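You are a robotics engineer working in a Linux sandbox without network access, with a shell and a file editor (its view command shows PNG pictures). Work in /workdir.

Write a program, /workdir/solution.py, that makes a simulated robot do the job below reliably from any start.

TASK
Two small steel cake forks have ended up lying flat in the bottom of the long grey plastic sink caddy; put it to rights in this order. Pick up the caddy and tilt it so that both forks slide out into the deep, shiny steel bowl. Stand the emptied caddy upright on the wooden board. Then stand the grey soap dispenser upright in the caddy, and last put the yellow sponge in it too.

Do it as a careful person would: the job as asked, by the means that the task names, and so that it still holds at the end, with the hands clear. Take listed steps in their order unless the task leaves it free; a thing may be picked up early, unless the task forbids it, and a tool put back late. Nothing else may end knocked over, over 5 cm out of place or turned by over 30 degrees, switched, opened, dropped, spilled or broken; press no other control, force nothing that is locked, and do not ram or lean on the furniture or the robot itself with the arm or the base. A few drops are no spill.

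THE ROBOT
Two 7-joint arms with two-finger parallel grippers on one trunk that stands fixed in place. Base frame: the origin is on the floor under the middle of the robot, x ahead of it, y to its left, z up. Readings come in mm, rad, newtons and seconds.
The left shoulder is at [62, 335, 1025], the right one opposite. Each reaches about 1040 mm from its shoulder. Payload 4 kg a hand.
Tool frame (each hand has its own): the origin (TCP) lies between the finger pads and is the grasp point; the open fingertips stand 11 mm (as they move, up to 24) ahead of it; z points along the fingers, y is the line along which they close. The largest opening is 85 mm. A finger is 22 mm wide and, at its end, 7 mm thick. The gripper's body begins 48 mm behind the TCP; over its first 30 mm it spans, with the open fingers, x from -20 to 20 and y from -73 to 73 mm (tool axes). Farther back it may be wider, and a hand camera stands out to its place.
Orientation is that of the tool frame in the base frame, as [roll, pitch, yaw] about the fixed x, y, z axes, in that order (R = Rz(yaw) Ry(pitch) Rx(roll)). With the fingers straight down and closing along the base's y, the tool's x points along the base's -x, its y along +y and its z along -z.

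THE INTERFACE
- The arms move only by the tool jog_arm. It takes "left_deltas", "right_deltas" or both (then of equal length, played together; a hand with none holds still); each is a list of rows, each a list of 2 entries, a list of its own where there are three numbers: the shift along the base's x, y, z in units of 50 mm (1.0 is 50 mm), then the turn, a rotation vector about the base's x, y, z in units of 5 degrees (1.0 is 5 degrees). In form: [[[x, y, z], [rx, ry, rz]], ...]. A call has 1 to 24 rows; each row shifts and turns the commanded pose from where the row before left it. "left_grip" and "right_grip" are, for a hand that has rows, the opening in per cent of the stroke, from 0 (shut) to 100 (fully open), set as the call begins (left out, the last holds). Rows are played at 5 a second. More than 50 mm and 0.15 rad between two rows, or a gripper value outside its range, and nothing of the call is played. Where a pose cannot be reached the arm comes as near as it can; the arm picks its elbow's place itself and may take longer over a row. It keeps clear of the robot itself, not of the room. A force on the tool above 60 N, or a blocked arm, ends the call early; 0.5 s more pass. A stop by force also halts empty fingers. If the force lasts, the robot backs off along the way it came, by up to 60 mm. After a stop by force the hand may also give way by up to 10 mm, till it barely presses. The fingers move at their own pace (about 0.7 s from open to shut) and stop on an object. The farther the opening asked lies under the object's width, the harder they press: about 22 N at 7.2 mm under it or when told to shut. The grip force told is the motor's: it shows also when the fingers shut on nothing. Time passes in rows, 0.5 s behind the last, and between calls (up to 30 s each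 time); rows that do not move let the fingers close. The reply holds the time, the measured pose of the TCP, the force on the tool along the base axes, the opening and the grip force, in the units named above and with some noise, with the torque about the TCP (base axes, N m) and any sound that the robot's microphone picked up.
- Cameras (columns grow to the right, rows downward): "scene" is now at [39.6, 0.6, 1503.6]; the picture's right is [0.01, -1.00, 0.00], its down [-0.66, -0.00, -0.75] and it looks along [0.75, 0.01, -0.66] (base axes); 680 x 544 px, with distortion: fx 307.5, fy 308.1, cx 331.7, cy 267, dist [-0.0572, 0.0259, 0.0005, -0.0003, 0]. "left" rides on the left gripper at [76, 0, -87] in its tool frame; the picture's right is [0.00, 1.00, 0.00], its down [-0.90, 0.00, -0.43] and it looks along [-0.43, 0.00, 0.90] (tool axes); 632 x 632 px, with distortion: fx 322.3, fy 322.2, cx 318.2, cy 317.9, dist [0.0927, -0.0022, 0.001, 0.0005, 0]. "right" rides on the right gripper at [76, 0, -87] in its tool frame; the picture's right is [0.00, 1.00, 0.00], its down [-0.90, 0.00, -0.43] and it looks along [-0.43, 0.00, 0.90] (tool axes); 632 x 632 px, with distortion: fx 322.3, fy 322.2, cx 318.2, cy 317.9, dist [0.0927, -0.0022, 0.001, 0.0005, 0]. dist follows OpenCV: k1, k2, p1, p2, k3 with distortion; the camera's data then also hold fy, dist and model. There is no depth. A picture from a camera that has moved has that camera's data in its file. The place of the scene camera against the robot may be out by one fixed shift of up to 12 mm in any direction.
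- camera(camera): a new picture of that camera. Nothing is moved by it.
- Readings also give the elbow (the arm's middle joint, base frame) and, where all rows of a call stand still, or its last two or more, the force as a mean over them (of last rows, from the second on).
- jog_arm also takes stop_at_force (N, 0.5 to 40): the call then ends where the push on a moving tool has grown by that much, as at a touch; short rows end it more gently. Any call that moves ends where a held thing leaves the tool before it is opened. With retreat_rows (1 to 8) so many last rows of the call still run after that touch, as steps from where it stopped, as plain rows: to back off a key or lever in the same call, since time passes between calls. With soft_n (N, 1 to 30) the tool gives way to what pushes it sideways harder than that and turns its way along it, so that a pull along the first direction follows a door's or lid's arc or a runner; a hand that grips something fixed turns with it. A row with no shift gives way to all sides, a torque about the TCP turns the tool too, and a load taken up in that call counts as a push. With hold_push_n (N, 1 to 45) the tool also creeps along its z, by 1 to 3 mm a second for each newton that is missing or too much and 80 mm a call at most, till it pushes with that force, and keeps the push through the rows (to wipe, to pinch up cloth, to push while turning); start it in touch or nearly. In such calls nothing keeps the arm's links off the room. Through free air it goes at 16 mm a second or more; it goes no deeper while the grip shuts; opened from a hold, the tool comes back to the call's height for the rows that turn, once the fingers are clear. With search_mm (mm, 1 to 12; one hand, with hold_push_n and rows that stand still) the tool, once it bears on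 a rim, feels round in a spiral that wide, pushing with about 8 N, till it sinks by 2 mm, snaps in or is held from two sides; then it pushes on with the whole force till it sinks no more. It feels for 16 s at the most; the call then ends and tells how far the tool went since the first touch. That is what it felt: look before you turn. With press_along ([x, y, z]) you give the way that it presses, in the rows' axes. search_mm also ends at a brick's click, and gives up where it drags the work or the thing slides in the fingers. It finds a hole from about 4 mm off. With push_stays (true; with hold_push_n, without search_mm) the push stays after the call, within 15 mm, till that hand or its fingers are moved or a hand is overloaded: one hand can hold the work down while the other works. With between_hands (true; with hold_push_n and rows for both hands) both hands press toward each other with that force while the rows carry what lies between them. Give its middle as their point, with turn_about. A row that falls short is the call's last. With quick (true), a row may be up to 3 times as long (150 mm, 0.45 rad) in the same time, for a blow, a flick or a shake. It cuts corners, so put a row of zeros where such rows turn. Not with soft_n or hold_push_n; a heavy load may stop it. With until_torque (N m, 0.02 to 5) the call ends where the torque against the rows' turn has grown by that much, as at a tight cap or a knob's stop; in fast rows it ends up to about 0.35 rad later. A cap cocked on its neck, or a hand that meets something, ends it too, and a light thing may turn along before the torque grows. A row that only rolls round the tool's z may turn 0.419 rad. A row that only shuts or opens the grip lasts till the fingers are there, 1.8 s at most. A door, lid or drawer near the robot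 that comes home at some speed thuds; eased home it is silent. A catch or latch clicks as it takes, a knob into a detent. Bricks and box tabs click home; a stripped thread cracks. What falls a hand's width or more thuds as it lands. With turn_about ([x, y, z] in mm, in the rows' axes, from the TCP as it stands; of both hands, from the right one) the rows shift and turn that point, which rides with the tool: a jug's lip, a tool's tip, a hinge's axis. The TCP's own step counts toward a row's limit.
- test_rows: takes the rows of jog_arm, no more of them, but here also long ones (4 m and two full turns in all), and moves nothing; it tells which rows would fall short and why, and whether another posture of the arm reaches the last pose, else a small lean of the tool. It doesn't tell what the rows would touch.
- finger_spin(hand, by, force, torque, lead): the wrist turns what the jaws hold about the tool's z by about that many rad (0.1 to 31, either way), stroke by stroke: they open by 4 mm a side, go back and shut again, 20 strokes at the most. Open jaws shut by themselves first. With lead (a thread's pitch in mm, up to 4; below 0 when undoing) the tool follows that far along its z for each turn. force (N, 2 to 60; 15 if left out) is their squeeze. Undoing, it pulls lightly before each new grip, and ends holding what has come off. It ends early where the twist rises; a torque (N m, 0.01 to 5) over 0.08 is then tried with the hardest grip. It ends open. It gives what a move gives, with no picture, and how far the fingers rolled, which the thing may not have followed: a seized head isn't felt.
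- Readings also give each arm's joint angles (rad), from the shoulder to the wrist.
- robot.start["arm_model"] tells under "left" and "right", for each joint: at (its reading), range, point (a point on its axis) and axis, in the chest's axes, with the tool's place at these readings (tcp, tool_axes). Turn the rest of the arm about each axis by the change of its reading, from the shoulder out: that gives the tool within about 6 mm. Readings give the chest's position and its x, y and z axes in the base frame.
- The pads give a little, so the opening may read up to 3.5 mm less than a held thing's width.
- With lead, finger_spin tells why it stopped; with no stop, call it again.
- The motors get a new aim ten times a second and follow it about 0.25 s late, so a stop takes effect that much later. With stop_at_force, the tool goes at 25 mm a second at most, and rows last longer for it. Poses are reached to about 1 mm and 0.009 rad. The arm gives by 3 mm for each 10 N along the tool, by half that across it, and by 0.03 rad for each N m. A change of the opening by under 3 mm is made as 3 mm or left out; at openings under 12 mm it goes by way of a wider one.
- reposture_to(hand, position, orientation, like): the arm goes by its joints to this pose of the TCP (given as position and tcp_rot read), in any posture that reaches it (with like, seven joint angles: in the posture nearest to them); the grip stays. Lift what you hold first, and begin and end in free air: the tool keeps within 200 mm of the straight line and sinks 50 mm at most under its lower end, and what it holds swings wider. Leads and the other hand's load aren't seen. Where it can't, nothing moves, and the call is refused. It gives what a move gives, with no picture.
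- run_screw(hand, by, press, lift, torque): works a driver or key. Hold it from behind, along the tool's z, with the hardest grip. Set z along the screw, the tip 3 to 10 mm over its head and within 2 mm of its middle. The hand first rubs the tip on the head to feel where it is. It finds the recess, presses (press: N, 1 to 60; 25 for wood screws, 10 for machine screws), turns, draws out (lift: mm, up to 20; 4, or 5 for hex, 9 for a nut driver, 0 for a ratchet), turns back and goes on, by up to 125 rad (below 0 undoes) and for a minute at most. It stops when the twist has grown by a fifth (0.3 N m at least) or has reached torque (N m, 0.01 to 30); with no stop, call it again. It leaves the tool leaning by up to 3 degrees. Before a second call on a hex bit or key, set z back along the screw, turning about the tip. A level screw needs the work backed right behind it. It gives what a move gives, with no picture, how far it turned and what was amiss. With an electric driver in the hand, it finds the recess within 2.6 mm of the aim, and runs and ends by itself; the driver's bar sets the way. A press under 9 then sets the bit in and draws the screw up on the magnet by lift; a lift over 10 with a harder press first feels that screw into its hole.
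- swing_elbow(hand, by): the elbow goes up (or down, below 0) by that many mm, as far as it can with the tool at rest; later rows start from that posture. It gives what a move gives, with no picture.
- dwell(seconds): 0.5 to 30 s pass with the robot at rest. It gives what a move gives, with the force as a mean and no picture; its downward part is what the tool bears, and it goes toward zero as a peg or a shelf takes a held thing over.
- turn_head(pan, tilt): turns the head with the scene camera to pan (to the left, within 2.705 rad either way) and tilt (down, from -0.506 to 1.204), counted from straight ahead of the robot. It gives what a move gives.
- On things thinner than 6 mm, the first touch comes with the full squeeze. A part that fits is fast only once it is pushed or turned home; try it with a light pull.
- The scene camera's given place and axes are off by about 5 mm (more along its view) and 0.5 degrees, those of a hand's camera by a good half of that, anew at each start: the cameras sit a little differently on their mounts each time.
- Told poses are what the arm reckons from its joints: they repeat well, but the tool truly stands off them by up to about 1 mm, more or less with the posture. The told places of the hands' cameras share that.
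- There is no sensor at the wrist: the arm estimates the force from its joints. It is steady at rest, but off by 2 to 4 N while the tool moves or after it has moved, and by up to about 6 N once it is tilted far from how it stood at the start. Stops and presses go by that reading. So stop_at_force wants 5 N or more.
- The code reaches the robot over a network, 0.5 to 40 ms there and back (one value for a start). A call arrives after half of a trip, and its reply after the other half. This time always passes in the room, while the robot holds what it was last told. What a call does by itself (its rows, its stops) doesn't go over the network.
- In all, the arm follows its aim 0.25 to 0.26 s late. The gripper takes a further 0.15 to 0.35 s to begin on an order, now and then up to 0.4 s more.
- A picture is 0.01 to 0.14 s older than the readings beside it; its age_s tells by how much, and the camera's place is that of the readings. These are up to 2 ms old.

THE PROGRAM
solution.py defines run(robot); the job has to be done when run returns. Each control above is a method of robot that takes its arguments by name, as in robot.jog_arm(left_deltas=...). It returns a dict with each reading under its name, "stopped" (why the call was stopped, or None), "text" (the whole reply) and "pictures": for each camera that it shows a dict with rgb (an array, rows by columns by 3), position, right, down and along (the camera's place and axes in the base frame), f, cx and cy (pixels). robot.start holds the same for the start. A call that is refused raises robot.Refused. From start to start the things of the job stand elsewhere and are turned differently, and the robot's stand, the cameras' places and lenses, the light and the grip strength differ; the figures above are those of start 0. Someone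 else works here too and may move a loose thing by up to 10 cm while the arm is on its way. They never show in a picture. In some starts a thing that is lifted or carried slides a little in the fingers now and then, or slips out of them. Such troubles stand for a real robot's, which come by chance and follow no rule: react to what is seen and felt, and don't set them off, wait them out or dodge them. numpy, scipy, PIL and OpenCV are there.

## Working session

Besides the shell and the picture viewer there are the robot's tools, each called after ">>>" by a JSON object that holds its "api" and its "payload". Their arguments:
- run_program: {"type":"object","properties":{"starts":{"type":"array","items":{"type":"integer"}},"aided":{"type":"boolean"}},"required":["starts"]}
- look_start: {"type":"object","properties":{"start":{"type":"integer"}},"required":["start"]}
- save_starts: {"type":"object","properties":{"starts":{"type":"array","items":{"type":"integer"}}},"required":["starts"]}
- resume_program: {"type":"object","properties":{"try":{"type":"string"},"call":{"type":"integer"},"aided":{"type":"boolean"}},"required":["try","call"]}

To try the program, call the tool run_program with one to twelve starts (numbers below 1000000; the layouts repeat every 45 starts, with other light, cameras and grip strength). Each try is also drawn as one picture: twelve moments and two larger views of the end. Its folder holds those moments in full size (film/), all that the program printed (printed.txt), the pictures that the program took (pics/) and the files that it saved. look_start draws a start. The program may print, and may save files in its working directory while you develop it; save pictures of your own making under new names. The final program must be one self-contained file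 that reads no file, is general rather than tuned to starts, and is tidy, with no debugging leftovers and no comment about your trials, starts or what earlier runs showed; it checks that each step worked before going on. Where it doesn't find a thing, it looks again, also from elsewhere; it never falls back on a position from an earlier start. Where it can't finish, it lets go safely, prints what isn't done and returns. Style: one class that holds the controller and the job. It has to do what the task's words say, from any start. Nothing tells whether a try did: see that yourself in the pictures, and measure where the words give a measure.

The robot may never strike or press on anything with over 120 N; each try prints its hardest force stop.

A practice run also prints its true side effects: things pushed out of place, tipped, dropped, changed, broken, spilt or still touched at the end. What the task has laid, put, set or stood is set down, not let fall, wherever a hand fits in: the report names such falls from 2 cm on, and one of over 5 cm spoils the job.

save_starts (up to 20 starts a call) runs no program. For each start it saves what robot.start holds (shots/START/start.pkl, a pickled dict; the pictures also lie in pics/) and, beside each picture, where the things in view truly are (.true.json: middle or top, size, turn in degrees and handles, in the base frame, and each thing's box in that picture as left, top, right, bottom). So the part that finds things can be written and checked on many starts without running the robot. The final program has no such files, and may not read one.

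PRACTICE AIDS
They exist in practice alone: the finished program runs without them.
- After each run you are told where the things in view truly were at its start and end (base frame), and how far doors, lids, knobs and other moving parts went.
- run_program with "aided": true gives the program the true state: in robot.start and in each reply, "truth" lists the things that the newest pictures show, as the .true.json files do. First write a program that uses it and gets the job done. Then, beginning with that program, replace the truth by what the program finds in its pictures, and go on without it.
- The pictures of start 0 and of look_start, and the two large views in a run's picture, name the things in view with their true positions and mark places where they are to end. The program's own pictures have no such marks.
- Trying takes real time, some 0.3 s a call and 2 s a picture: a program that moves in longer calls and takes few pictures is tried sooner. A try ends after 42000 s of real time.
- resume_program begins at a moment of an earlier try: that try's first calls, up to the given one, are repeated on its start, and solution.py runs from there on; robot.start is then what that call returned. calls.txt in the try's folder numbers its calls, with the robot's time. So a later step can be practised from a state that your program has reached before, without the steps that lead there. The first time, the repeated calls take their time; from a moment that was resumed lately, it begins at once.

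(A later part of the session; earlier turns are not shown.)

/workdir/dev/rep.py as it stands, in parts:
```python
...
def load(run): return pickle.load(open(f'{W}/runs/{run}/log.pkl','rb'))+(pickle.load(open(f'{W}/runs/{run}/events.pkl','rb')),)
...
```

>>> {"api": "run_program", "payload": {"starts": [35,36,37,38,39,40,41,42,43,44], "aided": false}}

```text
start 35: the program ran to its end; ended at 284 s after 167 calls; force stops 0; side effects: none; picture: runs/027_start35/film.png
truly, at the start (base frame, mm): sink caddy middle [614.0, -614.0, 927.0], turned 97.0 degrees; small steel mixing bowl middle [580.0, -372.0, 956.0], turned -171.0 degrees; cake fork middle [628.0, -612.0, 907.0], turned 97.0 degrees; sandwich board middle [295.0, -592.0, 906.0], turned -74.0 degrees; washing-up liquid dispenser middle [902.0, -356.0, 962.0], turned -50.0 degrees; dish sponge middle [450.0, -720.0, 915.0]; hob spark button middle [555.0, 375.0, 964.0], slid to -0.0 (shut 0.0, open 3.0); front left hob knob middle [635.0, 375.0, 970.0], turned to 0.0 degrees (shut 0.0, open 160.0); blue dish cloth middle [574.0, 217.0, 916.0], its own corners [[487.0, 247.0, 901.0], [535.0, 147.0, 902.0], [654.0, 129.0, 901.0], [614.0, 329.0, 924.0]], 51% lying open; steel soup pot lid middle [655.0, 555.0, 1089.0], turned -90.0 degrees; steel soup pot middle [655.0, 555.0, 1027.0], turned -90.0 degrees; back left hob knob middle [720.0, 375.0, 970.0], turned to 0.0 degrees (shut 0.0, open 160.0)
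truly, at the end (base frame, mm): sink caddy middle [293.0, -596.0, 939.0], turned 76.0 degrees; small steel mixing bowl middle [580.0, -372.0, 956.0], turned -171.0 degrees; cake fork middle [549.0, -350.0, 963.0], turned -27.0 degrees; cake fork middle [534.0, -377.0, 966.0], turned 24.0 degrees; sandwich board middle [295.0, -592.0, 906.0], turned -74.0 degrees; washing-up liquid dispenser middle [308.0, -541.0, 980.0], turned -131.0 degrees; sink caddy top [293.0, -596.0, 918.0], turned 76.0 degrees; dish sponge middle [283.0, -632.0, 933.0]; soap pump middle [297.0, -531.0, 1072.0], slid to -0.0 (shut 0.0, open 14.0); front left hob knob middle [635.0, 375.0, 970.0], turned to 0.0 degrees (shut 0.0, open 160.0); blue dish cloth middle [574.0, 217.0, 916.0], its own corners [[487.0, 247.0, 901.0], [535.0, 147.0, 902.0], [654.0, 129.0, 901.0], [614.0, 329.0, 924.0]], 51% lying open; steel soup pot middle [655.0, 555.0, 1027.0], turned -90.0 degrees; back left hob knob middle [720.0, 375.0, 970.0], turned to 0.0 degrees (shut 0.0, open 160.0)
truly, parts that move: hob spark button slides from 0 (shut) to 3 (open) mm: -0 at the start, -0 to -0 on the way, -0 at the end; front left hob knob turns from 0 (shut) to 160 (open) degrees: 0 at the start, 0 to 0 on the way, 0 at the end; back left hob knob turns from 0 (shut) to 160 (open) degrees: 0 at the start, 0 to 0 on the way, 0 at the end; soap pump slides from 0 (shut) to 14 (open) mm: -0 at the start, -0 to -0 on the way, -0 at the end; tap spout turns from -35 (shut) to 50 (open) degrees: 0 at the start, 0 to 0 on the way, 0 at the end; kitchen tap lever turns from 0 (shut) to 48 (open) degrees: -0 at the start, -0 to -0 on the way, -0 at the end; corner wall cupboard door turns from 0 (shut) to 92 (open) degrees: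 0 at the start, 0 to 0 on the way, 0 at the end; glass wall cupboard door turns from 0 (shut) to 92 (open) degrees: 0 at the start, 0 to 0 on the way, 0 at the end

start 36: the program ran to its end; ended at 298 s after 166 calls; force stops 0; side effects: none; picture: runs/027_start36/film.png
truly, at the start (base frame, mm): sink caddy middle [865.0, -59.0, 927.0], turned 119.0 degrees; small steel mixing bowl middle [709.0, 140.0, 956.0], turned -45.0 degrees; cake fork middle [878.0, -52.0, 907.0], turned 119.0 degrees; sandwich board middle [595.0, -197.0, 906.0], turned -154.0 degrees; washing-up liquid dispenser middle [827.0, 264.0, 962.0], turned 101.0 degrees; sink caddy top [865.0, -59.0, 906.0], turned 119.0 degrees; dish sponge middle [827.0, -191.0, 915.0]
truly, at the end (base frame, mm): sink caddy middle [595.0, -194.0, 939.0], turned 26.0 degrees; small steel mixing bowl middle [709.0, 140.0, 956.0], turned -45.0 degrees; cake fork middle [663.0, 138.0, 965.0], turned -171.0 degrees; cake fork middle [672.0, 177.0, 968.0], turned 139.0 degrees; sandwich board middle [595.0, -197.0, 906.0], turned -154.0 degrees; washing-up liquid dispenser middle [545.0, -220.0, 980.0], turned 24.0 degrees; sink caddy top [595.0, -194.0, 918.0], turned 26.0 degrees; dish sponge middle [623.0, -182.0, 933.0]; soap pump middle [551.0, -234.0, 1072.0], slid to -0.0 (shut 0.0, open 14.0); blue dish cloth middle [252.0, 559.0, 916.0], its own corners [[170.0, 519.0, 901.0], [274.0, 482.0, 902.0], [372.0, 554.0, 901.0], [201.0, 667.0, 924.0]], 51% lying open; water glass middle [580.0, -453.0, 963.0], turned -20.0 degrees; black patterned coffee cup middle [377.0, -641.0, 931.0], turned -26.0 degrees; tap spout middle [675.0, 533.0, 1117.0], turned to 0.0 degrees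 (shut -35.0, open 50.0); glass water jug middle [572.0, -580.0, 1008.0], turned -155.0 degrees; black patterned coffee saucer middle [370.0, -638.0, 908.0], turned -45.0 degrees
truly, parts that move: tap spout turns from -35 (shut) to 50 (open) degrees: 0 at the start, 0 to 0 on the way, 0 at the end; soap pump slides from 0 (shut) to 14 (open) mm: -0 at the start, -0 to -0 on the way, -0 at the end; kitchen tap lever turns from 0 (shut) to 48 (open) degrees: -0 at the start, -0 to -0 on the way, -0 at the end; corner drawer slides from 0 (shut) to 379 (open) mm: 0 at the start, 0 to 0 on the way, 0 at the end; plate wall cupboard door turns from 0 (shut) to 92 (open) degrees: 0 at the start, 0 to 0 on the way, 0 at the end; glass wall cupboard door turns from 0 (shut) to 92 (open) degrees: 0 at the start, 0 to 0 on the way, 0 at the end

start 37: the program ran to its end; ended at 333 s after 199 calls; force stops 0; side effects: none; picture: runs/027_start37/film.png
truly, at the start (base frame, mm): sink caddy middle [539.0, -616.0, 927.0], turned 114.0 degrees; small steel mixing bowl middle [550.0, -402.0, 956.0], turned -90.0 degrees; cake fork middle [526.0, -622.0, 907.0], turned 114.0 degrees; cake fork middle [552.0, -610.0, 907.0], turned 114.0 degrees; sandwich board middle [266.0, -581.0, 906.0], turned -107.0 degrees; washing-up liquid dispenser middle [805.0, -344.0, 962.0], turned -74.0 degrees; sink caddy top [539.0, -616.0, 906.0], turned 114.0 degrees; dish sponge middle [400.0, -720.0, 915.0]; hob spark button middle [505.0, 375.0, 964.0], slid to -0.0 (shut 0.0, open 3.0); front left hob knob middle [585.0, 375.0, 970.0], turned to 0.0 degrees (shut 0.0, open 160.0); blue dish cloth middle [524.0, 217.0, 916.0], its own corners [[437.0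, 247.0, 901.0], [485.0, 147.0, 902.0], [604.0, 129.0, 901.0], [564.0, 329.0, 924.0]], 51% lying open; steel soup pot lid middle [605.0, 555.0, 1089.0], turned -90.0 degrees; back left hob knob middle [670.0, 375.0, 970.0], turned to 0.0 degrees (shut 0.0, open 160.0); steel soup pot middle [605.0, 555.0, 1027.0], turned -90.0 degrees; hob drawer middle [626.0, 379.0, 764.0], slid to 0.0 (shut 0.0, open 379.0)
truly, at the end (base frame, mm): sink caddy middle [265.0, -586.0, 939.0], turned 72.0 degrees; small steel mixing bowl middle [550.0, -403.0, 956.0], turned -90.0 degrees; cake fork middle [546.0, -363.0, 961.0], turned -45.0 degrees; cake fork middle [537.0, -393.0, 951.0], turned -31.0 degrees; sandwich board middle [266.0, -581.0, 906.0], turned -107.0 degrees; washing-up liquid dispenser middle [290.0, -528.0, 980.0], turned -42.0 degrees; sink caddy top [265.0, -586.0, 918.0], turned 72.0 degrees; dish sponge middle [257.0, -626.0, 933.0]; soap pump middle [280.0, -539.0, 1072.0], slid to -0.0 (shut 0.0, open 14.0); hob spark button middle [505.0, 375.0, 964.0], slid to -0.0 (shut 0.0, open 3.0); front left hob knob middle [585.0, 375.0, 970.0], turned to 0.0 degrees (shut 0.0, open 160.0); steel soup pot lid middle [605.0, 555.0, 1089.0], turned -90.0 degrees; steel soup pot middle [605.0, 555.0, 1027.0], turned -90.0 degrees; blue dish cloth middle [524.0, 217.0, 916.0], its own corners [[437.0, 247.0, 901.0], [485.0, 147.0, 902.0], [604.0, 129.0, 901.0], [564.0, 329.0, 924.0]], 51% lying open; back left hob knob middle [670.0, 375.0, 970.0], turned to 0.0 degrees (shut 0.0, open 160.0)
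truly, parts that move: hob spark button slides from 0 (shut) to 3 (open) mm: -0 at the start, -0 to -0 on the way, -0 at the end; front left hob knob turns from 0 (shut) to 160 (open) degrees: 0 at the start, 0 to 0 on the way, 0 at the end; back left hob knob turns from 0 (shut) to 160 (open) degrees: 0 at the start, 0 to 0 on the way, 0 at the end; hob drawer slides from 0 (shut) to 379 (open) mm: 0 at the start, 0 to 0 on the way, 0 at the end; soap pump slides from 0 (shut) to 14 (open) mm: -0 at the start, -0 to -0 on the way, -0 at the end; tap spout turns from -35 (shut) to 50 (open) degrees: 0 at the start, 0 to 0 on the way, 0 at the end; kitchen tap lever turns from 0 (shut) to 48 (open) degrees: -0 at the start, -0 to -0 on the way, -0 at the end; front right hob knob turns from 0 (shut) to 160 (open) degrees: 0 at the start, 0 to 0 on the way, 0 at the end
Trying again: the dispenser slipped out.

start 38: the program ran to its end; ended at 348 s after 201 calls; force stops 0; side effects: none; picture: runs/027_start38/film.png
truly, at the start (base frame, mm): sink caddy middle [533.0, -634.0, 927.0], turned 142.0 degrees; small steel mixing bowl middle [493.0, -418.0, 956.0], turned 50.0 degrees; cake fork middle [524.0, -645.0, 907.0], turned 142.0 degrees; cake fork middle [542.0, -623.0, 907.0], turned 142.0 degrees; sandwich board middle [241.0, -652.0, 906.0], turned -172.0 degrees; washing-up liquid dispenser middle [666.0, -394.0, 962.0], turned 176.0 degrees; sink caddy top [533.0, -634.0, 906.0], turned 142.0 degrees; dish sponge middle [400.0, -720.0, 915.0]; hob spark button middle [505.0, 375.0, 964.0], slid to -0.0 (shut 0.0, open 3.0); front left hob knob middle [585.0, 375.0, 970.0], turned to 0.0 degrees (shut 0.0, open 160.0); blue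 dish cloth middle [524.0, 217.0, 916.0], its own corners [[437.0, 247.0, 901.0], [485.0, 147.0, 902.0], [604.0, 129.0, 901.0], [564.0, 329.0, 924.0]], 51% lying open; steel soup pot lid middle [605.0, 555.0, 1089.0], turned -90.0 degrees; back left hob knob middle [670.0, 375.0, 970.0], turned to 0.0 degrees (shut 0.0, open 160.0); steel soup pot middle [605.0, 555.0, 1027.0], turned -90.0 degrees; hob drawer middle [626.0, 379.0, 764.0], slid to 0.0 (shut 0.0, open 379.0)
truly, at the end (base frame, mm): sink caddy middle [250.0, -649.0, 939.0], turned -172.0 degrees; small steel mixing bowl middle [493.0, -418.0, 956.0], turned 50.0 degrees; cake fork middle [484.0, -411.0, 954.0], turned -44.0 degrees; cake fork middle [461.0, -409.0, 962.0], turned -48.0 degrees; sandwich board middle [241.0, -652.0, 906.0], turned -172.0 degrees; washing-up liquid dispenser middle [194.0, -658.0, 980.0], turned 100.0 degrees; sink caddy top [250.0, -649.0, 918.0], turned -172.0 degrees; dish sponge middle [293.0, -649.0, 933.0]; hob spark button middle [505.0, 375.0, 964.0], slid to -0.0 (shut 0.0, open 3.0); soap pump middle [209.0, -656.0, 1072.0], slid to -0.0 (shut 0.0, open 14.0); front left hob knob middle [585.0, 375.0, 970.0], turned to 0.0 degrees (shut 0.0, open 160.0); steel soup pot lid middle [605.0, 555.0, 1089.0], turned -90.0 degrees; steel soup pot middle [605.0, 555.0, 1027.0], turned -90.0 degrees; blue dish cloth middle [524.0, 217.0, 916.0], its own corners [[437.0, 247.0, 901.0], [485.0, 147.0, 902.0], [604.0, 129.0, 901.0], [564.0, 329.0, 924.0]], 51% lying open; back left hob knob middle [670.0, 375.0, 970.0], turned to 0.0 degrees (shut 0.0, open 160.0)
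truly, parts that move: hob spark button slides from 0 (shut) to 3 (open) mm: -0 at the start, -0 to -0 on the way, -0 at the end; front left hob knob turns from 0 (shut) to 160 (open) degrees: 0 at the start, 0 to 0 on the way, 0 at the end; back left hob knob turns from 0 (shut) to 160 (open) degrees: 0 at the start, 0 to 0 on the way, 0 at the end; hob drawer slides from 0 (shut) to 379 (open) mm: 0 at the start, 0 to 0 on the way, 0 at the end; soap pump slides from 0 (shut) to 14 (open) mm: -0 at the start, -0 to -0 on the way, -0 at the end; tap spout turns from -35 (shut) to 50 (open) degrees: 0 at the start, 0 to 0 on the way, 0 at the end; kitchen tap lever turns from 0 (shut) to 48 (open) degrees: -0 at the start, -0 to -0 on the way, -0 at the end; corner drawer slides from 0 (shut) to 379 (open) mm: 0 at the start, 0 to 0 on the way, 0 at the end

start 39: the program ran to its end; ended at 283 s after 166 calls; force stops 0; side effects: none; picture: runs/027_start39/film.png
truly, at the start (base frame, mm): sink caddy middle [514.0, -625.0, 927.0], turned -169.0 degrees; small steel mixing bowl middle [558.0, -372.0, 956.0], turned 94.0 degrees; cake fork middle [517.0, -639.0, 907.0], turned -169.0 degrees; sandwich board middle [158.0, -555.0, 906.0], turned -178.0 degrees; washing-up liquid dispenser middle [910.0, -285.0, 962.0], turned 45.0 degrees; sink caddy top [514.0, -625.0, 906.0], turned -169.0 degrees; dish sponge middle [400.0, -720.0, 915.0]; hob spark button middle [505.0, 375.0, 964.0], slid to -0.0 (shut 0.0, open 3.0); front left hob knob middle [585.0, 375.0, 970.0], turned to 0.0 degrees (shut 0.0, open 160.0); blue dish cloth middle [524.0, 217.0, 916.0], its own corners [[437.0, 247.0, 901.0], [485.0, 147.0, 902.0], [604.0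, 129.0, 901.0], [564.0, 329.0, 924.0]], 51% lying open; steel soup pot lid middle [605.0, 555.0, 1089.0], turned -90.0 degrees; back left hob knob middle [670.0, 375.0, 970.0], turned to 0.0 degrees (shut 0.0, open 160.0); steel soup pot middle [605.0, 555.0, 1027.0], turned -90.0 degrees; front right hob knob middle [755.0, 375.0, 970.0], turned to 0.0 degrees (shut 0.0, open 160.0); hob drawer middle [626.0, 379.0, 764.0], slid to 0.0 (shut 0.0, open 379.0)
truly, at the end (base frame, mm): sink caddy middle [163.0, -558.0, 939.0], turned 2.0 degrees; small steel mixing bowl middle [558.0, -372.0, 956.0], turned 95.0 degrees; cake fork middle [520.0, -394.0, 963.0], turned 58.0 degrees; cake fork middle [558.0, -359.0, 951.0], turned -85.0 degrees; sandwich board middle [158.0, -555.0, 906.0], turned -178.0 degrees; washing-up liquid dispenser middle [107.0, -558.0, 980.0], turned -101.0 degrees; sink caddy top [163.0, -558.0, 918.0], turned 2.0 degrees; dish sponge middle [190.0, -557.0, 933.0]; hob spark button middle [505.0, 375.0, 964.0], slid to -0.0 (shut 0.0, open 3.0); soap pump middle [92.0, -555.0, 1072.0], slid to -0.0 (shut 0.0, open 14.0); front left hob knob middle [585.0, 375.0, 970.0], turned to 0.0 degrees (shut 0.0, open 160.0); steel soup pot lid middle [605.0, 555.0, 1089.0], turned -90.0 degrees; steel soup pot middle [605.0, 555.0, 1027.0], turned -90.0 degrees; blue dish cloth middle [524.0, 217.0, 916.0], its own corners [[437.0, 247.0, 901.0], [485.0, 147.0, 902.0], [604.0, 129.0, 901.0], [564.0, 329.0, 924.0]], 51% lying open; back left hob knob middle [670.0, 375.0, 970.0], turned to 0.0 degrees (shut 0.0, open 160.0)
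truly, parts that move: hob spark button slides from 0 (shut) to 3 (open) mm: -0 at the start, -0 to -0 on the way, -0 at the end; front left hob knob turns from 0 (shut) to 160 (open) degrees: 0 at the start, 0 to 0 on the way, 0 at the end; back left hob knob turns from 0 (shut) to 160 (open) degrees: 0 at the start, 0 to 0 on the way, 0 at the end; front right hob knob turns from 0 (shut) to 160 (open) degrees: 0 at the start, 0 to 0 on the way, 0 at the end; hob drawer slides from 0 (shut) to 379 (open) mm: 0 at the start, 0 to 0 on the way, 0 at the end; tap spout turns from -35 (shut) to 50 (open) degrees: 0 at the start, 0 to 0 on the way, 0 at the end; soap pump slides from 0 (shut) to 14 (open) mm: -0 at the start, -0 to -0 on the way, -0 at the end; corner drawer slides from 0 (shut) to 379 (open) mm: 0 at the start, 0 to 0 on the way, 0 at the end

start 40: the program ran to its end; ended at 269 s after 156 calls; force stops 0; side effects: none; picture: runs/027_start40/film.png
truly, at the start (base frame, mm): sink caddy middle [436.0, -626.0, 927.0], turned 166.0 degrees; small steel mixing bowl middle [495.0, -358.0, 956.0], turned 88.0 degrees; cake fork middle [433.0, -640.0, 907.0], turned 166.0 degrees; cake fork middle [439.0, -612.0, 907.0], turned 166.0 degrees; sandwich board middle [59.0, -588.0, 906.0], turned 179.0 degrees; washing-up liquid dispenser middle [849.0, -269.0, 962.0], turned 31.0 degrees; sink caddy top [436.0, -626.0, 906.0], turned 166.0 degrees; dish sponge middle [350.0, -720.0, 915.0]; hob spark button middle [455.0, 375.0, 964.0], slid to -0.0 (shut 0.0, open 3.0); front left hob knob middle [535.0, 375.0, 970.0], turned to 0.0 degrees (shut 0.0, open 160.0); blue dish cloth middle [474.0, 217.0, 916.0], its own corners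 [[387.0, 247.0, 901.0], [435.0, 147.0, 902.0], [554.0, 129.0, 901.0], [514.0, 329.0, 924.0]], 51% lying open; steel soup pot lid middle [555.0, 555.0, 1089.0], turned -90.0 degrees; back left hob knob middle [620.0, 375.0, 970.0], turned to 0.0 degrees (shut 0.0, open 160.0); steel soup pot middle [555.0, 555.0, 1027.0], turned -90.0 degrees; hob drawer middle [576.0, 379.0, 764.0], slid to 0.0 (shut 0.0, open 379.0)
truly, at the end (base frame, mm): sink caddy middle [60.0, -591.0, 939.0], turned -2.0 degrees; small steel mixing bowl middle [495.0, -358.0, 956.0], turned 88.0 degrees; cake fork middle [487.0, -325.0, 962.0], turned -82.0 degrees; cake fork middle [477.0, -347.0, 954.0], turned -69.0 degrees; sandwich board middle [59.0, -588.0, 906.0], turned 179.0 degrees; washing-up liquid dispenser middle [10.0, -589.0, 980.0], turned -151.0 degrees; sink caddy top [60.0, -591.0, 918.0], turned -2.0 degrees; dish sponge middle [89.0, -588.0, 933.0]; hob spark button middle [455.0, 375.0, 964.0], slid to -0.0 (shut 0.0, open 3.0); steel soup pot lid middle [555.0, 555.0, 1089.0], turned -90.0 degrees; front left hob knob middle [535.0, 375.0, 970.0], turned to 0.0 degrees (shut 0.0, open 160.0); steel soup pot middle [555.0, 555.0, 1027.0], turned -90.0 degrees; back left hob knob middle [620.0, 375.0, 970.0], turned to 0.0 degrees (shut 0.0, open 160.0); blue dish cloth middle [474.0, 217.0, 916.0], its own corners [[387.0, 247.0, 901.0], [435.0, 147.0, 902.0], [554.0, 129.0, 901.0], [514.0, 329.0, 924.0]], 51% lying open; front right hob knob middle [705.0, 375.0, 970.0], turned to 0.0 degrees (shut 0.0, open 160.0)
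truly, parts that move: hob spark button slides from 0 (shut) to 3 (open) mm: -0 at the start, -0 to -0 on the way, -0 at the end; front left hob knob turns from 0 (shut) to 160 (open) degrees: 0 at the start, 0 to 0 on the way, 0 at the end; back left hob knob turns from 0 (shut) to 160 (open) degrees: 0 at the start, 0 to 0 on the way, 0 at the end; hob drawer slides from 0 (shut) to 379 (open) mm: 0 at the start, 0 to 0 on the way, 0 at the end; front right hob knob turns from 0 (shut) to 160 (open) degrees: 0 at the start, 0 to 0 on the way, 0 at the end; tap spout turns from -35 (shut) to 50 (open) degrees: 0 at the start, 0 to 0 on the way, 0 at the end; soap pump slides from 0 (shut) to 14 (open) mm: -0 at the start, -0 to -0 on the way, -0 at the end; corner drawer slides from 0 (shut) to 379 (open) mm: 0 at the start, 0 to 0 on the way, 0 at the end

start 41: the program ran to its end; ended at 333 s after 190 calls; force stops 0; side effects: none; picture: runs/027_start41/film.png
truly, at the start (base frame, mm): sink caddy middle [515.0, -630.0, 927.0], turned -175.0 degrees; small steel mixing bowl middle [501.0, -390.0, 956.0], turned 110.0 degrees; cake fork middle [516.0, -644.0, 907.0], turned -175.0 degrees; cake fork middle [514.0, -616.0, 907.0], turned -175.0 degrees; sandwich board middle [242.0, -642.0, 906.0], turned -19.0 degrees; washing-up liquid dispenser middle [930.0, -297.0, 963.0], turned -166.0 degrees; sink caddy top [515.0, -630.0, 906.0], turned -175.0 degrees; dish sponge middle [400.0, -720.0, 915.0]; hob spark button middle [505.0, 375.0, 964.0], slid to -0.0 (shut 0.0, open 3.0); front left hob knob middle [585.0, 375.0, 970.0], turned to 0.0 degrees (shut 0.0, open 160.0); blue dish cloth middle [524.0, 217.0, 916.0], its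 own corners [[437.0, 247.0, 901.0], [485.0, 147.0, 902.0], [604.0, 129.0, 901.0], [564.0, 329.0, 924.0]], 51% lying open; steel soup pot lid middle [605.0, 555.0, 1089.0], turned -90.0 degrees; back left hob knob middle [670.0, 375.0, 970.0], turned to 0.0 degrees (shut 0.0, open 160.0); steel soup pot middle [605.0, 555.0, 1027.0], turned -90.0 degrees; hob drawer middle [626.0, 379.0, 764.0], slid to 0.0 (shut 0.0, open 379.0)
truly, at the end (base frame, mm): sink caddy middle [235.0, -638.0, 939.0], turned 161.0 degrees; small steel mixing bowl middle [501.0, -390.0, 956.0], turned 110.0 degrees; cake fork middle [477.0, -368.0, 962.0], turned -59.0 degrees; cake fork middle [505.0, -354.0, 963.0], turned -102.0 degrees; sandwich board middle [242.0, -642.0, 906.0], turned -19.0 degrees; washing-up liquid dispenser middle [287.0, -654.0, 980.0], turned 74.0 degrees; sink caddy top [235.0, -638.0, 918.0], turned 161.0 degrees; dish sponge middle [210.0, -627.0, 933.0]; hob spark button middle [505.0, 375.0, 964.0], slid to -0.0 (shut 0.0, open 3.0); soap pump middle [302.0, -658.0, 1072.0], slid to -0.0 (shut 0.0, open 14.0); front left hob knob middle [585.0, 375.0, 970.0], turned to 0.0 degrees (shut 0.0, open 160.0); steel soup pot lid middle [605.0, 555.0, 1089.0], turned -90.0 degrees; steel soup pot middle [605.0, 555.0, 1027.0], turned -90.0 degrees; blue dish cloth middle [524.0, 217.0, 916.0], its own corners [[437.0, 247.0, 901.0], [485.0, 147.0, 902.0], [604.0, 129.0, 901.0], [564.0, 329.0, 924.0]], 51% lying open; back left hob knob middle [670.0, 375.0, 970.0], turned to 0.0 degrees (shut 0.0, open 160.0)
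truly, parts that move: hob spark button slides from 0 (shut) to 3 (open) mm: -0 at the start, -0 to -0 on the way, -0 at the end; front left hob knob turns from 0 (shut) to 160 (open) degrees: 0 at the start, 0 to 0 on the way, 0 at the end; back left hob knob turns from 0 (shut) to 160 (open) degrees: 0 at the start, 0 to 0 on the way, 0 at the end; hob drawer slides from 0 (shut) to 379 (open) mm: 0 at the start, 0 to 0 on the way, 0 at the end; tap spout turns from -35 (shut) to 50 (open) degrees: 0 at the start, 0 to 0 on the way, 0 at the end; soap pump slides from 0 (shut) to 14 (open) mm: -0 at the start, -0 to -0 on the way, -0 at the end; kitchen tap lever turns from 0 (shut) to 48 (open) degrees: -0 at the start, -0 to -0 on the way, -0 at the end; corner drawer slides from 0 (shut) to 379 (open) mm: 0 at the start, 0 to 0 on the way, 0 at the end

start 42: the program ran to its end; ended at 254 s after 153 calls; force stops 0; side effects: none; picture: runs/027_start42/film.png
truly, at the start (base frame, mm): sink caddy middle [528.0, -620.0, 927.0], turned 57.0 degrees; small steel mixing bowl middle [527.0, -366.0, 956.0], turned -19.0 degrees; cake fork middle [540.0, -628.0, 907.0], turned 57.0 degrees; sandwich board middle [236.0, -567.0, 906.0], turned -2.0 degrees; washing-up liquid dispenser middle [869.0, -276.0, 963.0], turned -164.0 degrees; sink caddy top [528.0, -620.0, 906.0], turned 57.0 degrees; dish sponge middle [400.0, -720.0, 915.0]; hob spark button middle [505.0, 375.0, 964.0], slid to -0.0 (shut 0.0, open 3.0); front left hob knob middle [585.0, 375.0, 970.0], turned to 0.0 degrees (shut 0.0, open 160.0); blue dish cloth middle [524.0, 217.0, 916.0], its own corners [[437.0, 247.0, 901.0], [485.0, 147.0, 902.0], [604.0, 129.0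, 901.0], [564.0, 329.0, 924.0]], 51% lying open; mug middle [126.0, -932.0, 1171.0], turned 10.0 degrees; blue bowl middle [250.0, -947.0, 1166.0], turned -90.0 degrees; steel soup pot lid middle [605.0, 555.0, 1089.0], turned -90.0 degrees; back left hob knob middle [670.0, 375.0, 970.0], turned to 0.0 degrees (shut 0.0, open 160.0); steel soup pot middle [605.0, 555.0, 1027.0], turned -90.0 degrees; water glass middle [40.0, -730.0, 963.0], turned -65.0 degrees
truly, at the end (base frame, mm): sink caddy middle [230.0, -567.0, 939.0], turned -2.0 degrees; small steel mixing bowl middle [527.0, -366.0, 956.0], turned -19.0 degrees; cake fork middle [489.0, -378.0, 966.0], turned 22.0 degrees; cake fork middle [479.0, -376.0, 966.0], turned 17.0 degrees; sandwich board middle [236.0, -567.0, 906.0], turned -2.0 degrees; washing-up liquid dispenser middle [175.0, -565.0, 980.0], turned -169.0 degrees; sink caddy top [230.0, -567.0, 918.0], turned -2.0 degrees; dish sponge middle [270.0, -567.0, 933.0]; soap pump middle [172.0, -550.0, 1072.0], slid to -0.0 (shut 0.0, open 14.0); hob spark button middle [505.0, 375.0, 964.0], slid to -0.0 (shut 0.0, open 3.0); front left hob knob middle [585.0, 375.0, 970.0], turned to 0.0 degrees (shut 0.0, open 160.0); steel soup pot lid middle [605.0, 555.0, 1089.0], turned -90.0 degrees; steel soup pot middle [605.0, 555.0, 1027.0], turned -90.0 degrees; blue dish cloth middle [524.0, 217.0, 916.0], its own corners [[437.0, 247.0, 901.0], [485.0, 147.0, 902.0], [604.0, 129.0, 901.0], [564.0, 329.0, 924.0]], 51% lying open; back left hob knob middle [670.0, 375.0, 970.0], turned to 0.0 degrees (shut 0.0, open 160.0)
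truly, parts that move: hob spark button slides from 0 (shut) to 3 (open) mm: -0 at the start, -0 to -0 on the way, -0 at the end; front left hob knob turns from 0 (shut) to 160 (open) degrees: 0 at the start, 0 to 0 on the way, 0 at the end; back left hob knob turns from 0 (shut) to 160 (open) degrees: 0 at the start, 0 to 0 on the way, 0 at the end; soap pump slides from 0 (shut) to 14 (open) mm: -0 at the start, -0 to -0 on the way, -0 at the end; tap spout turns from -35 (shut) to 50 (open) degrees: 0 at the start, 0 to 0 on the way, 0 at the end; kitchen tap lever turns from 0 (shut) to 48 (open) degrees: -0 at the start, -0 to -0 on the way, -0 at the end; corner drawer slides from 0 (shut) to 379 (open) mm: 0 at the start, 0 to 0 on the way, 0 at the end

start 43: the program ran to its end; ended at 301 s after 169 calls; force stops 0; side effects: none; picture: runs/027_start43/film.png
truly, at the start (base frame, mm): sink caddy middle [846.0, -39.0, 927.0], turned -72.0 degrees; small steel mixing bowl middle [709.0, 140.0, 956.0], turned -45.0 degrees; cake fork middle [860.0, -35.0, 907.0], turned -72.0 degrees; sandwich board middle [649.0, -262.0, 906.0], turned 55.0 degrees; washing-up liquid dispenser middle [828.0, 407.0, 963.0], turned 115.0 degrees; sink caddy top [846.0, -39.0, 906.0], turned -72.0 degrees; dish sponge middle [827.0, -191.0, 915.0]
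truly, at the end (base frame, mm): sink caddy middle [648.0, -260.0, 939.0], turned -126.0 degrees; small steel mixing bowl middle [709.0, 140.0, 956.0], turned -45.0 degrees; cake fork middle [685.0, 187.0, 968.0], turned -71.0 degrees; cake fork middle [733.0, 172.0, 964.0], turned -147.0 degrees; sandwich board middle [649.0, -262.0, 906.0], turned 55.0 degrees; washing-up liquid dispenser middle [614.0, -305.0, 980.0], turned 57.0 degrees; sink caddy top [648.0, -260.0, 918.0], turned -126.0 degrees; dish sponge middle [668.0, -236.0, 933.0]; soap pump middle [626.0, -313.0, 1072.0], slid to -0.0 (shut 0.0, open 14.0); blue dish cloth middle [252.0, 559.0, 916.0], its own corners [[170.0, 519.0, 901.0], [274.0, 482.0, 902.0], [372.0, 554.0, 901.0], [201.0, 667.0, 924.0]], 51% lying open; water glass middle [580.0, -453.0, 963.0], turned -20.0 degrees; black patterned coffee cup middle [377.0, -641.0, 931.0], turned -26.0 degrees; tap spout middle [675.0, 533.0, 1117.0], turned to 0.0 degrees (shut -35.0, open 50.0); glass water jug middle [572.0, -580.0, 1008.0], turned -155.0 degrees; black patterned coffee saucer middle [370.0, -638.0, 908.0], turned -45.0 degrees
truly, parts that move: tap spout turns from -35 (shut) to 50 (open) degrees: 0 at the start, 0 to 0 on the way, 0 at the end; soap pump slides from 0 (shut) to 14 (open) mm: -0 at the start, -0 to -0 on the way, -0 at the end; kitchen tap lever turns from 0 (shut) to 48 (open) degrees: -0 at the start, -0 to -0 on the way, -0 at the end; corner drawer slides from 0 (shut) to 379 (open) mm: 0 at the start, 0 to 0 on the way, 0 at the end

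start 44: the program ran to its end; ended at 278 s after 158 calls; force stops 0; side effects: none; picture: runs/027_start44/film.png
truly, at the start (base frame, mm): sink caddy middle [829.0, -44.0, 927.0], turned -49.0 degrees; small steel mixing bowl middle [658.0, 129.0, 956.0], turned 70.0 degrees; cake fork middle [839.0, -35.0, 907.0], turned -49.0 degrees; cake fork middle [818.0, -53.0, 907.0], turned -49.0 degrees; sandwich board middle [611.0, -205.0, 906.0], turned -69.0 degrees; washing-up liquid dispenser middle [832.0, 390.0, 963.0], turned 8.0 degrees; sink caddy top [829.0, -44.0, 906.0], turned -49.0 degrees; dish sponge middle [827.0, -191.0, 915.0]
truly, at the end (base frame, mm): sink caddy middle [607.0, -201.0, 939.0], turned -69.0 degrees; small steel mixing bowl middle [659.0, 129.0, 956.0], turned 70.0 degrees; cake fork middle [617.0, 152.0, 966.0], turned 136.0 degrees; sandwich board middle [611.0, -205.0, 906.0], turned -69.0 degrees; washing-up liquid dispenser middle [628.0, -253.0, 980.0], turned -54.0 degrees; sink caddy top [607.0, -201.0, 918.0], turned -69.0 degrees; dish sponge middle [593.0, -167.0, 933.0]; soap pump middle [616.0, -262.0, 1072.0], slid to -0.0 (shut 0.0, open 14.0); blue dish cloth middle [252.0, 559.0, 916.0], its own corners [[170.0, 519.0, 901.0], [274.0, 482.0, 902.0], [372.0, 554.0, 901.0], [201.0, 667.0, 924.0]], 51% lying open; water glass middle [580.0, -453.0, 963.0], turned -20.0 degrees; black patterned coffee cup middle [377.0, -641.0, 931.0], turned -26.0 degrees; tap spout middle [675.0, 533.0, 1117.0], turned to 0.0 degrees (shut -35.0, open 50.0); glass water jug middle [572.0, -580.0, 1008.0], turned -155.0 degrees; black patterned coffee saucer middle [370.0, -638.0, 908.0], turned -45.0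 degrees
truly, parts that move: tap spout turns from -35 (shut) to 50 (open) degrees: 0 at the start, 0 to 0 on the way, 0 at the end; soap pump slides from 0 (shut) to 14 (open) mm: -0 at the start, -0 to -0 on the way, -0 at the end; kitchen tap lever turns from 0 (shut) to 48 (open) degrees: -0 at the start, -0 to -0 on the way, -0 at the end; corner drawer slides from 0 (shut) to 379 (open) mm: 0 at the start, 0 to 0 on the way, 0 at the end; glass wall cupboard door turns from 0 (shut) to 92 (open) degrees: 0 at the start, 0 to 0 on the way, 0 at the end
```

```bash
cd /workdir; md5sum solution.py /tmp/final_027.py; ls runs | tail -15; ls runs/027_start44 runs/027_start44/pics; cat runs/027_start44/printed.txt
```

```text
fd2ef9475d7b6e13cbb8307a15beac75  solution.py
fd2ef9475d7b6e13cbb8307a15beac75  /tmp/final_027.py
026_start158
026_start159
026_start160
026_start161
026_start162
027_start35
027_start36
027_start37
027_start38
027_start39
027_start40
027_start41
027_start42
027_start43
027_start44
runs/027_start44:
calls.txt
film
film.png
pics
printed.txt
solution.py

runs/027_start44/pics:
000_left.json
000_left.png
000_right.json
000_right.png
000_scene.json
000_scene.png
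007_scene.json
007_scene.png
008_left.json
008_left.png
009_right.json
009_right.png
012_left.json
012_left.png
018_right.json
018_right.png
025_left.json
025_left.png
036_left.json
036_left.png
038_left.json
038_left.png
043_scene.json
043_scene.png
044_left.json
044_left.png
045_right.json
045_right.png
051_scene.json
051_scene.png
052_left.json
052_left.png
053_right.json
053_right.png
058_scene.json
058_scene.png
059_left.json
059_left.png
060_right.json
060_right.png
066_scene.json
066_scene.png
067_left.json
067_left.png
068_right.json
068_right.png
075_scene.json
075_scene.png
076_left.json
076_left.png
077_right.json
077_right.png
092_right.json
092_right.png
095_scene.json
095_scene.png
096_left.json
096_left.png
097_right.json
097_right.png
101_left.json
101_left.png
112_left.json
112_left.png
114_left.json
114_left.png
118_scene.json
118_scene.png
119_left.json
119_left.png
120_right.json
120_right.png
126_scene.json
126_scene.png
127_left.json
127_left.png
128_right.json
128_right.png
142_right.json
142_right.png
144_scene.json
144_scene.png
145_left.json
145_left.png
146_right.json
146_right.png
152_right.json
152_right.png
154_right.json
154_right.png
159_scene.json
159_scene.png
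160_left.json
160_left.png
161_right.json
161_right.png
165_scene.json
165_scene.png
166_left.json
166_left.png
167_right.json
167_right.png
180_right.json
180_right.png
183_scene.json
183_scene.png
184_left.json
184_left.png
185_right.json
185_right.png
```

View /workdir/runs/027_start44/film.png

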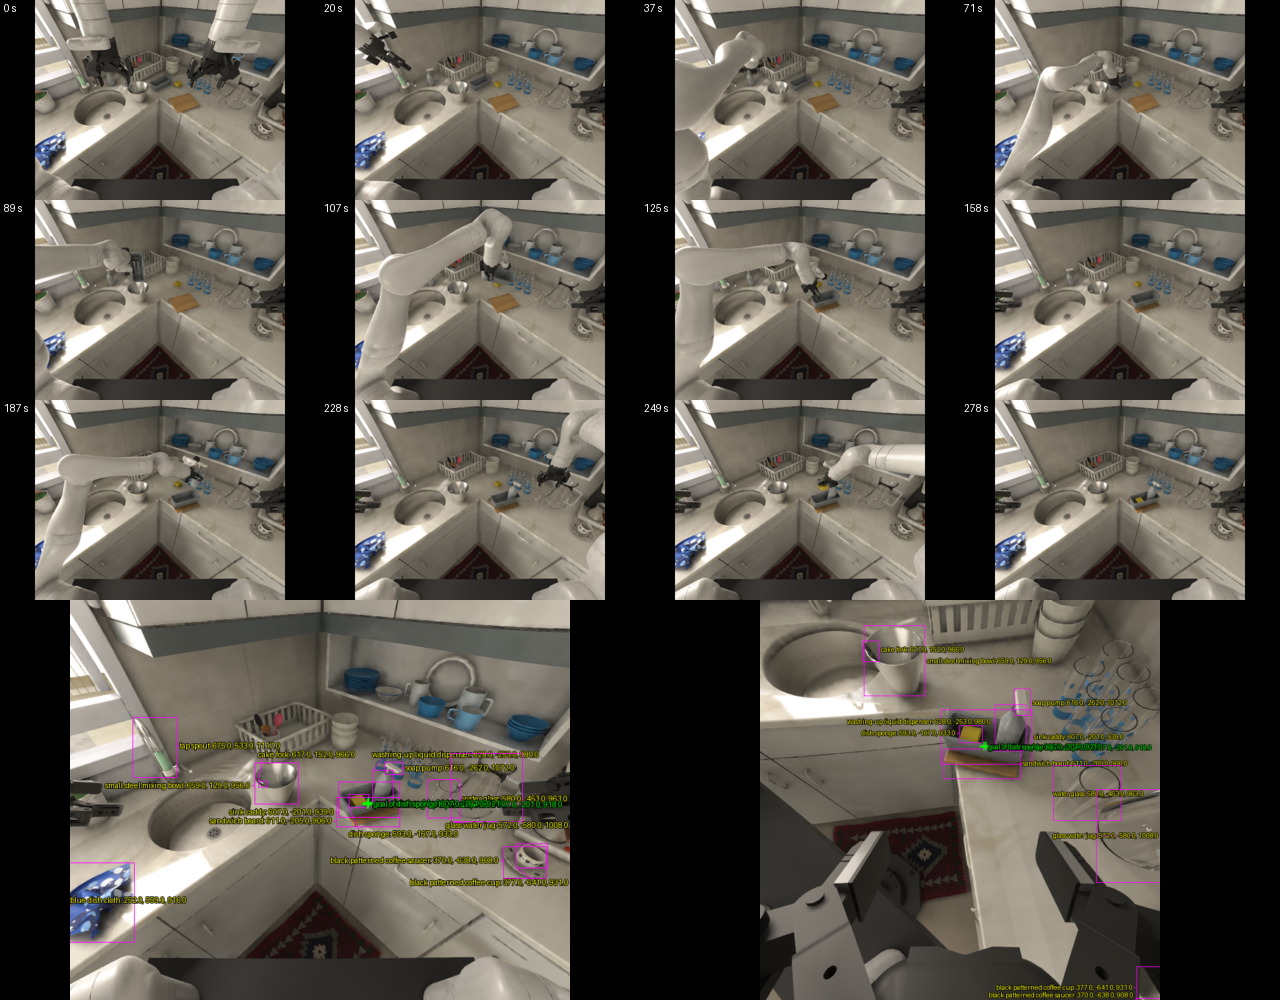

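```bash
cd /workdir; cat runs/027_start44/calls.txt | cut -c1-150 | sed -n 1,200p; ls runs/027_start44/film
```

```text
1 5.1 s reposture_to
2 7.2 s reposture_to
3 9.4 s reposture_to
4 12.1 s reposture_to
5 12.1 s camera
6 12.2 s camera
7 12.2 s camera
8 14.6 s reposture_to
9 17.1 s reposture_to
10 17.1 s camera
11 19.6 s reposture_to
12 21.9 s reposture_to
13 25.1 s reposture_to
14 25.1 s camera
15 28.3 s reposture_to
16 31.2 s reposture_to
17 34.0 s reposture_to
18 37.0 s reposture_to
19 37.0 s camera
20 40.0 s reposture_to
21 42.8 s reposture_to
22 45.6 s reposture_to
23 59.0 s jog_arm
24 61.5 s reposture_to
25 63.9 s reposture_to
26 64.8 s jog_arm
27 64.8 s camera
28 66.4 s jog_arm
29 66.4 s camera
30 69.1 s jog_arm
31 71.0 s jog_arm
32 72.5 s jog_arm
33 72.5 s camera
34 72.6 s camera
35 72.6 s camera
36 74.8 s jog_arm
37 76.5 s jog_arm
38 81.8 s jog_arm
39 83.4 s jog_arm
40 83.4 s camera
41 83.4 s camera
42 83.5 s camera
43 87.0 s jog_arm
44 88.7 s jog_arm
45 89.9 s dwell
46 89.9 s camera
47 89.9 s camera
48 90.0 s camera
49 92.2 s jog_arm
50 93.8 s jog_arm
51 95.3 s jog_arm
52 96.5 s dwell
53 96.5 s camera
54 96.5 s camera
55 96.5 s camera
56 99.6 s jog_arm
57 100.5 s jog_arm
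58 101.4 s jog_arm
59 106.7 s jog_arm
60 108.8 s jog_arm
61 108.8 s camera
62 108.9 s camera
63 108.9 s camera
64 111.0 s jog_arm
65 116.3 s jog_arm
66 117.2 s jog_arm
67 120.0 s jog_arm
68 122.0 s jog_arm
69 124.7 s jog_arm
70 126.8 s jog_arm
71 129.8 s reposture_to
72 132.0 s reposture_to
73 133.7 s reposture_to
74 135.3 s reposture_to
75 135.3 s camera
76 137.0 s reposture_to
77 138.7 s reposture_to
78 138.7 s camera
79 138.7 s camera
80 138.8 s camera
81 145.5 s reposture_to
82 147.8 s reposture_to
83 147.8 s camera
84 149.9 s reposture_to
85 152.0 s reposture_to
86 158.1 s jog_arm
87 160.7 s reposture_to
88 163.1 s reposture_to
89 165.4 s reposture_to
90 168.5 s reposture_to
91 169.2 s jog_arm
92 169.2 s camera
93 170.7 s jog_arm
94 170.7 s camera
95 173.3 s jog_arm
96 175.0 s jog_arm
97 176.7 s jog_arm
98 176.7 s camera
99 176.7 s camera
100 176.7 s camera
101 177.8 s jog_arm
102 179.5 s jog_arm
103 185.0 s jog_arm
104 186.9 s jog_arm
105 186.9 s camera
106 186.9 s camera
107 186.9 s camera
108 188.7 s jog_arm
109 194.1 s jog_arm
110 194.8 s jog_arm
111 197.6 s jog_arm
112 199.3 s jog_arm
113 201.8 s jog_arm
114 203.5 s jog_arm
115 205.6 s reposture_to
116 207.8 s reposture_to
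117 210.0 s reposture_to
118 212.7 s reposture_to
119 212.7 s camera
120 215.4 s reposture_to
121 215.4 s camera
122 215.5 s camera
123 215.5 s camera
124 223.1 s jog_arm
125 228.0 s reposture_to
126 232.9 s reposture_to
127 233.6 s jog_arm
128 233.6 s camera
129 235.1 s jog_arm
130 235.1 s camera
131 237.4 s jog_arm
132 239.8 s jog_arm
133 241.3 s jog_arm
134 241.3 s camera
135 241.4 s camera
136 241.4 s camera
137 243.3 s jog_arm
138 245.0 s jog_arm
139 248.7 s jog_arm
140 248.7 s camera
141 248.7 s camera
142 248.7 s camera
143 251.4 s jog_arm
144 256.7 s jog_arm
145 259.2 s jog_arm
146 259.9 s jog_arm
147 261.8 s jog_arm
148 264.5 s jog_arm
149 266.4 s jog_arm
150 269.2 s reposture_to
151 272.0 s reposture_to
152 273.6 s reposture_to
153 275.4 s reposture_to
154 275.4 s camera
155 277.9 s reposture_to
156 277.9 s camera
157 278.0 s camera
158 278.0 s camera
00_0s.png
01_20s.png
02_37s.png
03_71s.png
04_89s.png
05_107s.png
06_125s.png
07_158s.png
08_187s.png
09_228s.png
10_249s.png
11_278s.png
```

```bash
cd /workdir; python3 -c "
from PIL import Image
import glob
names=['092_right','025_left','101_left','142_right']
ims=[Image.open(f'runs/027_start44/pics/{n}.png').convert('RGB') for n in names]
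W=Image.new('RGB',(1264,1264))
for i,im in enumerate(ims): W.paste(im,((i%2)*632,(i//2)*632))
W.save('/tmp/m44.png')
"; for f in runs/027_start44/pics/*_left.json runs/027_start44/pics/*_right.json; do python3 - "$f" <<'E'
import json,sys
d=json.load(open(sys.argv[1])); print(sys.argv[1].split('/')[-1], d.get('position'), d.get('along'))
E
done
```

```text
000_left.json [271.4, 144.8, 1359.0] [0.4303, 0.0004, -0.9027]
008_left.json [286.1, 369.6, 1354.2] [0.3396, -0.2425, -0.9087]
012_left.json [679.7, 69.5, 1311.0] [-0.0808, 0.0474, -0.9956]
025_left.json [641.7, 273.9, 1269.9] [0.3309, 0.1968, -0.9229]
036_left.json [751.8, -15.7, 1143.9] [-0.0125, 0.0076, -0.9999]
038_left.json [766.2, -34.3, 1091.6] [0.0014, 0.0064, -1.0]
044_left.json [777.1, -46.1, 1088.2] [-0.0106, 0.0076, -0.9999]
052_left.json [640.2, 143.1, 1189.2] [0.9629, 0.0925, -0.2537]
059_left.json [615.3, 168.2, 1160.3] [0.9996, -0.0104, -0.027]
067_left.json [564.7, 168.3, 1088.0] [0.8799, -0.0106, 0.475]
076_left.json [563.0, -190.2, 1208.2] [0.0068, 0.0089, -0.9999]
096_left.json [286.7, 369.6, 1353.8] [0.3346, -0.2451, -0.9099]
101_left.json [594.9, 164.0, 1260.7] [-0.0833, 0.0482, -0.9954]
112_left.json [709.6, 380.3, 1132.4] [0.5651, 0.0471, -0.8237]
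114_left.json [761.0, 383.8, 1101.8] [0.5649, 0.0468, -0.8239]
119_left.json [796.1, 384.9, 1116.5] [0.5663, 0.0512, -0.8225]
127_left.json [611.4, -225.2, 1232.0] [0.3213, -0.4731, -0.8203]
145_left.json [286.4, 370.7, 1354.3] [0.3388, -0.2466, -0.9079]
160_left.json [286.4, 370.7, 1354.3] [0.3387, -0.2467, -0.9079]
166_left.json [286.5, 370.7, 1354.3] [0.3384, -0.247, -0.908]
184_left.json [286.4, 370.7, 1354.3] [0.3387, -0.2467, -0.9079]
000_right.json [257.0, -173.8, 1359.0] [0.4309, 0.0006, -0.9024]
009_right.json [285.9, -370.2, 1355.0] [0.3304, 0.2498, -0.9102]
018_right.json [549.2, -261.8, 1301.9] [-0.0868, -0.0449, -0.9952]
045_right.json [287.0, -370.6, 1355.0] [0.327, 0.2544, -0.9101]
053_right.json [287.1, -370.6, 1354.9] [0.3267, 0.2547, -0.9102]
060_right.json [287.0, -370.6, 1355.0] [0.3271, 0.2543, -0.9101]
068_right.json [287.0, -370.6, 1355.0] [0.327, 0.2544, -0.9101]
077_right.json [287.0, -370.6, 1355.0] [0.3269, 0.2546, -0.9101]
092_right.json [562.8, -287.9, 1267.4] [-0.0463, -0.083, -0.9955]
097_right.json [286.2, -370.3, 1354.6] [0.3329, 0.2505, -0.9091]
120_right.json [286.6, -370.3, 1354.7] [0.3316, 0.2502, -0.9096]
128_right.json [286.4, -370.3, 1354.7] [0.332, 0.2499, -0.9096]
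142_right.json [547.0, -304.2, 1273.9] [-0.0861, -0.05, -0.995]
146_right.json [286.7, -370.0, 1354.6] [0.3265, 0.2468, -0.9124]
152_right.json [769.9, -132.3, 1116.0] [0.2518, -0.2437, -0.9366]
154_right.json [799.9, -163.5, 1073.0] [0.2504, -0.245, -0.9366]
161_right.json [819.6, -183.9, 1081.3] [0.2515, -0.2443, -0.9365]
167_right.json [609.6, -164.6, 1201.1] [0.1699, 0.0679, -0.9831]
180_right.json [553.1, -250.6, 1279.0] [-0.0475, -0.0846, -0.9953]
185_right.json [286.9, -370.8, 1355.1] [0.3293, 0.253, -0.9097]
```

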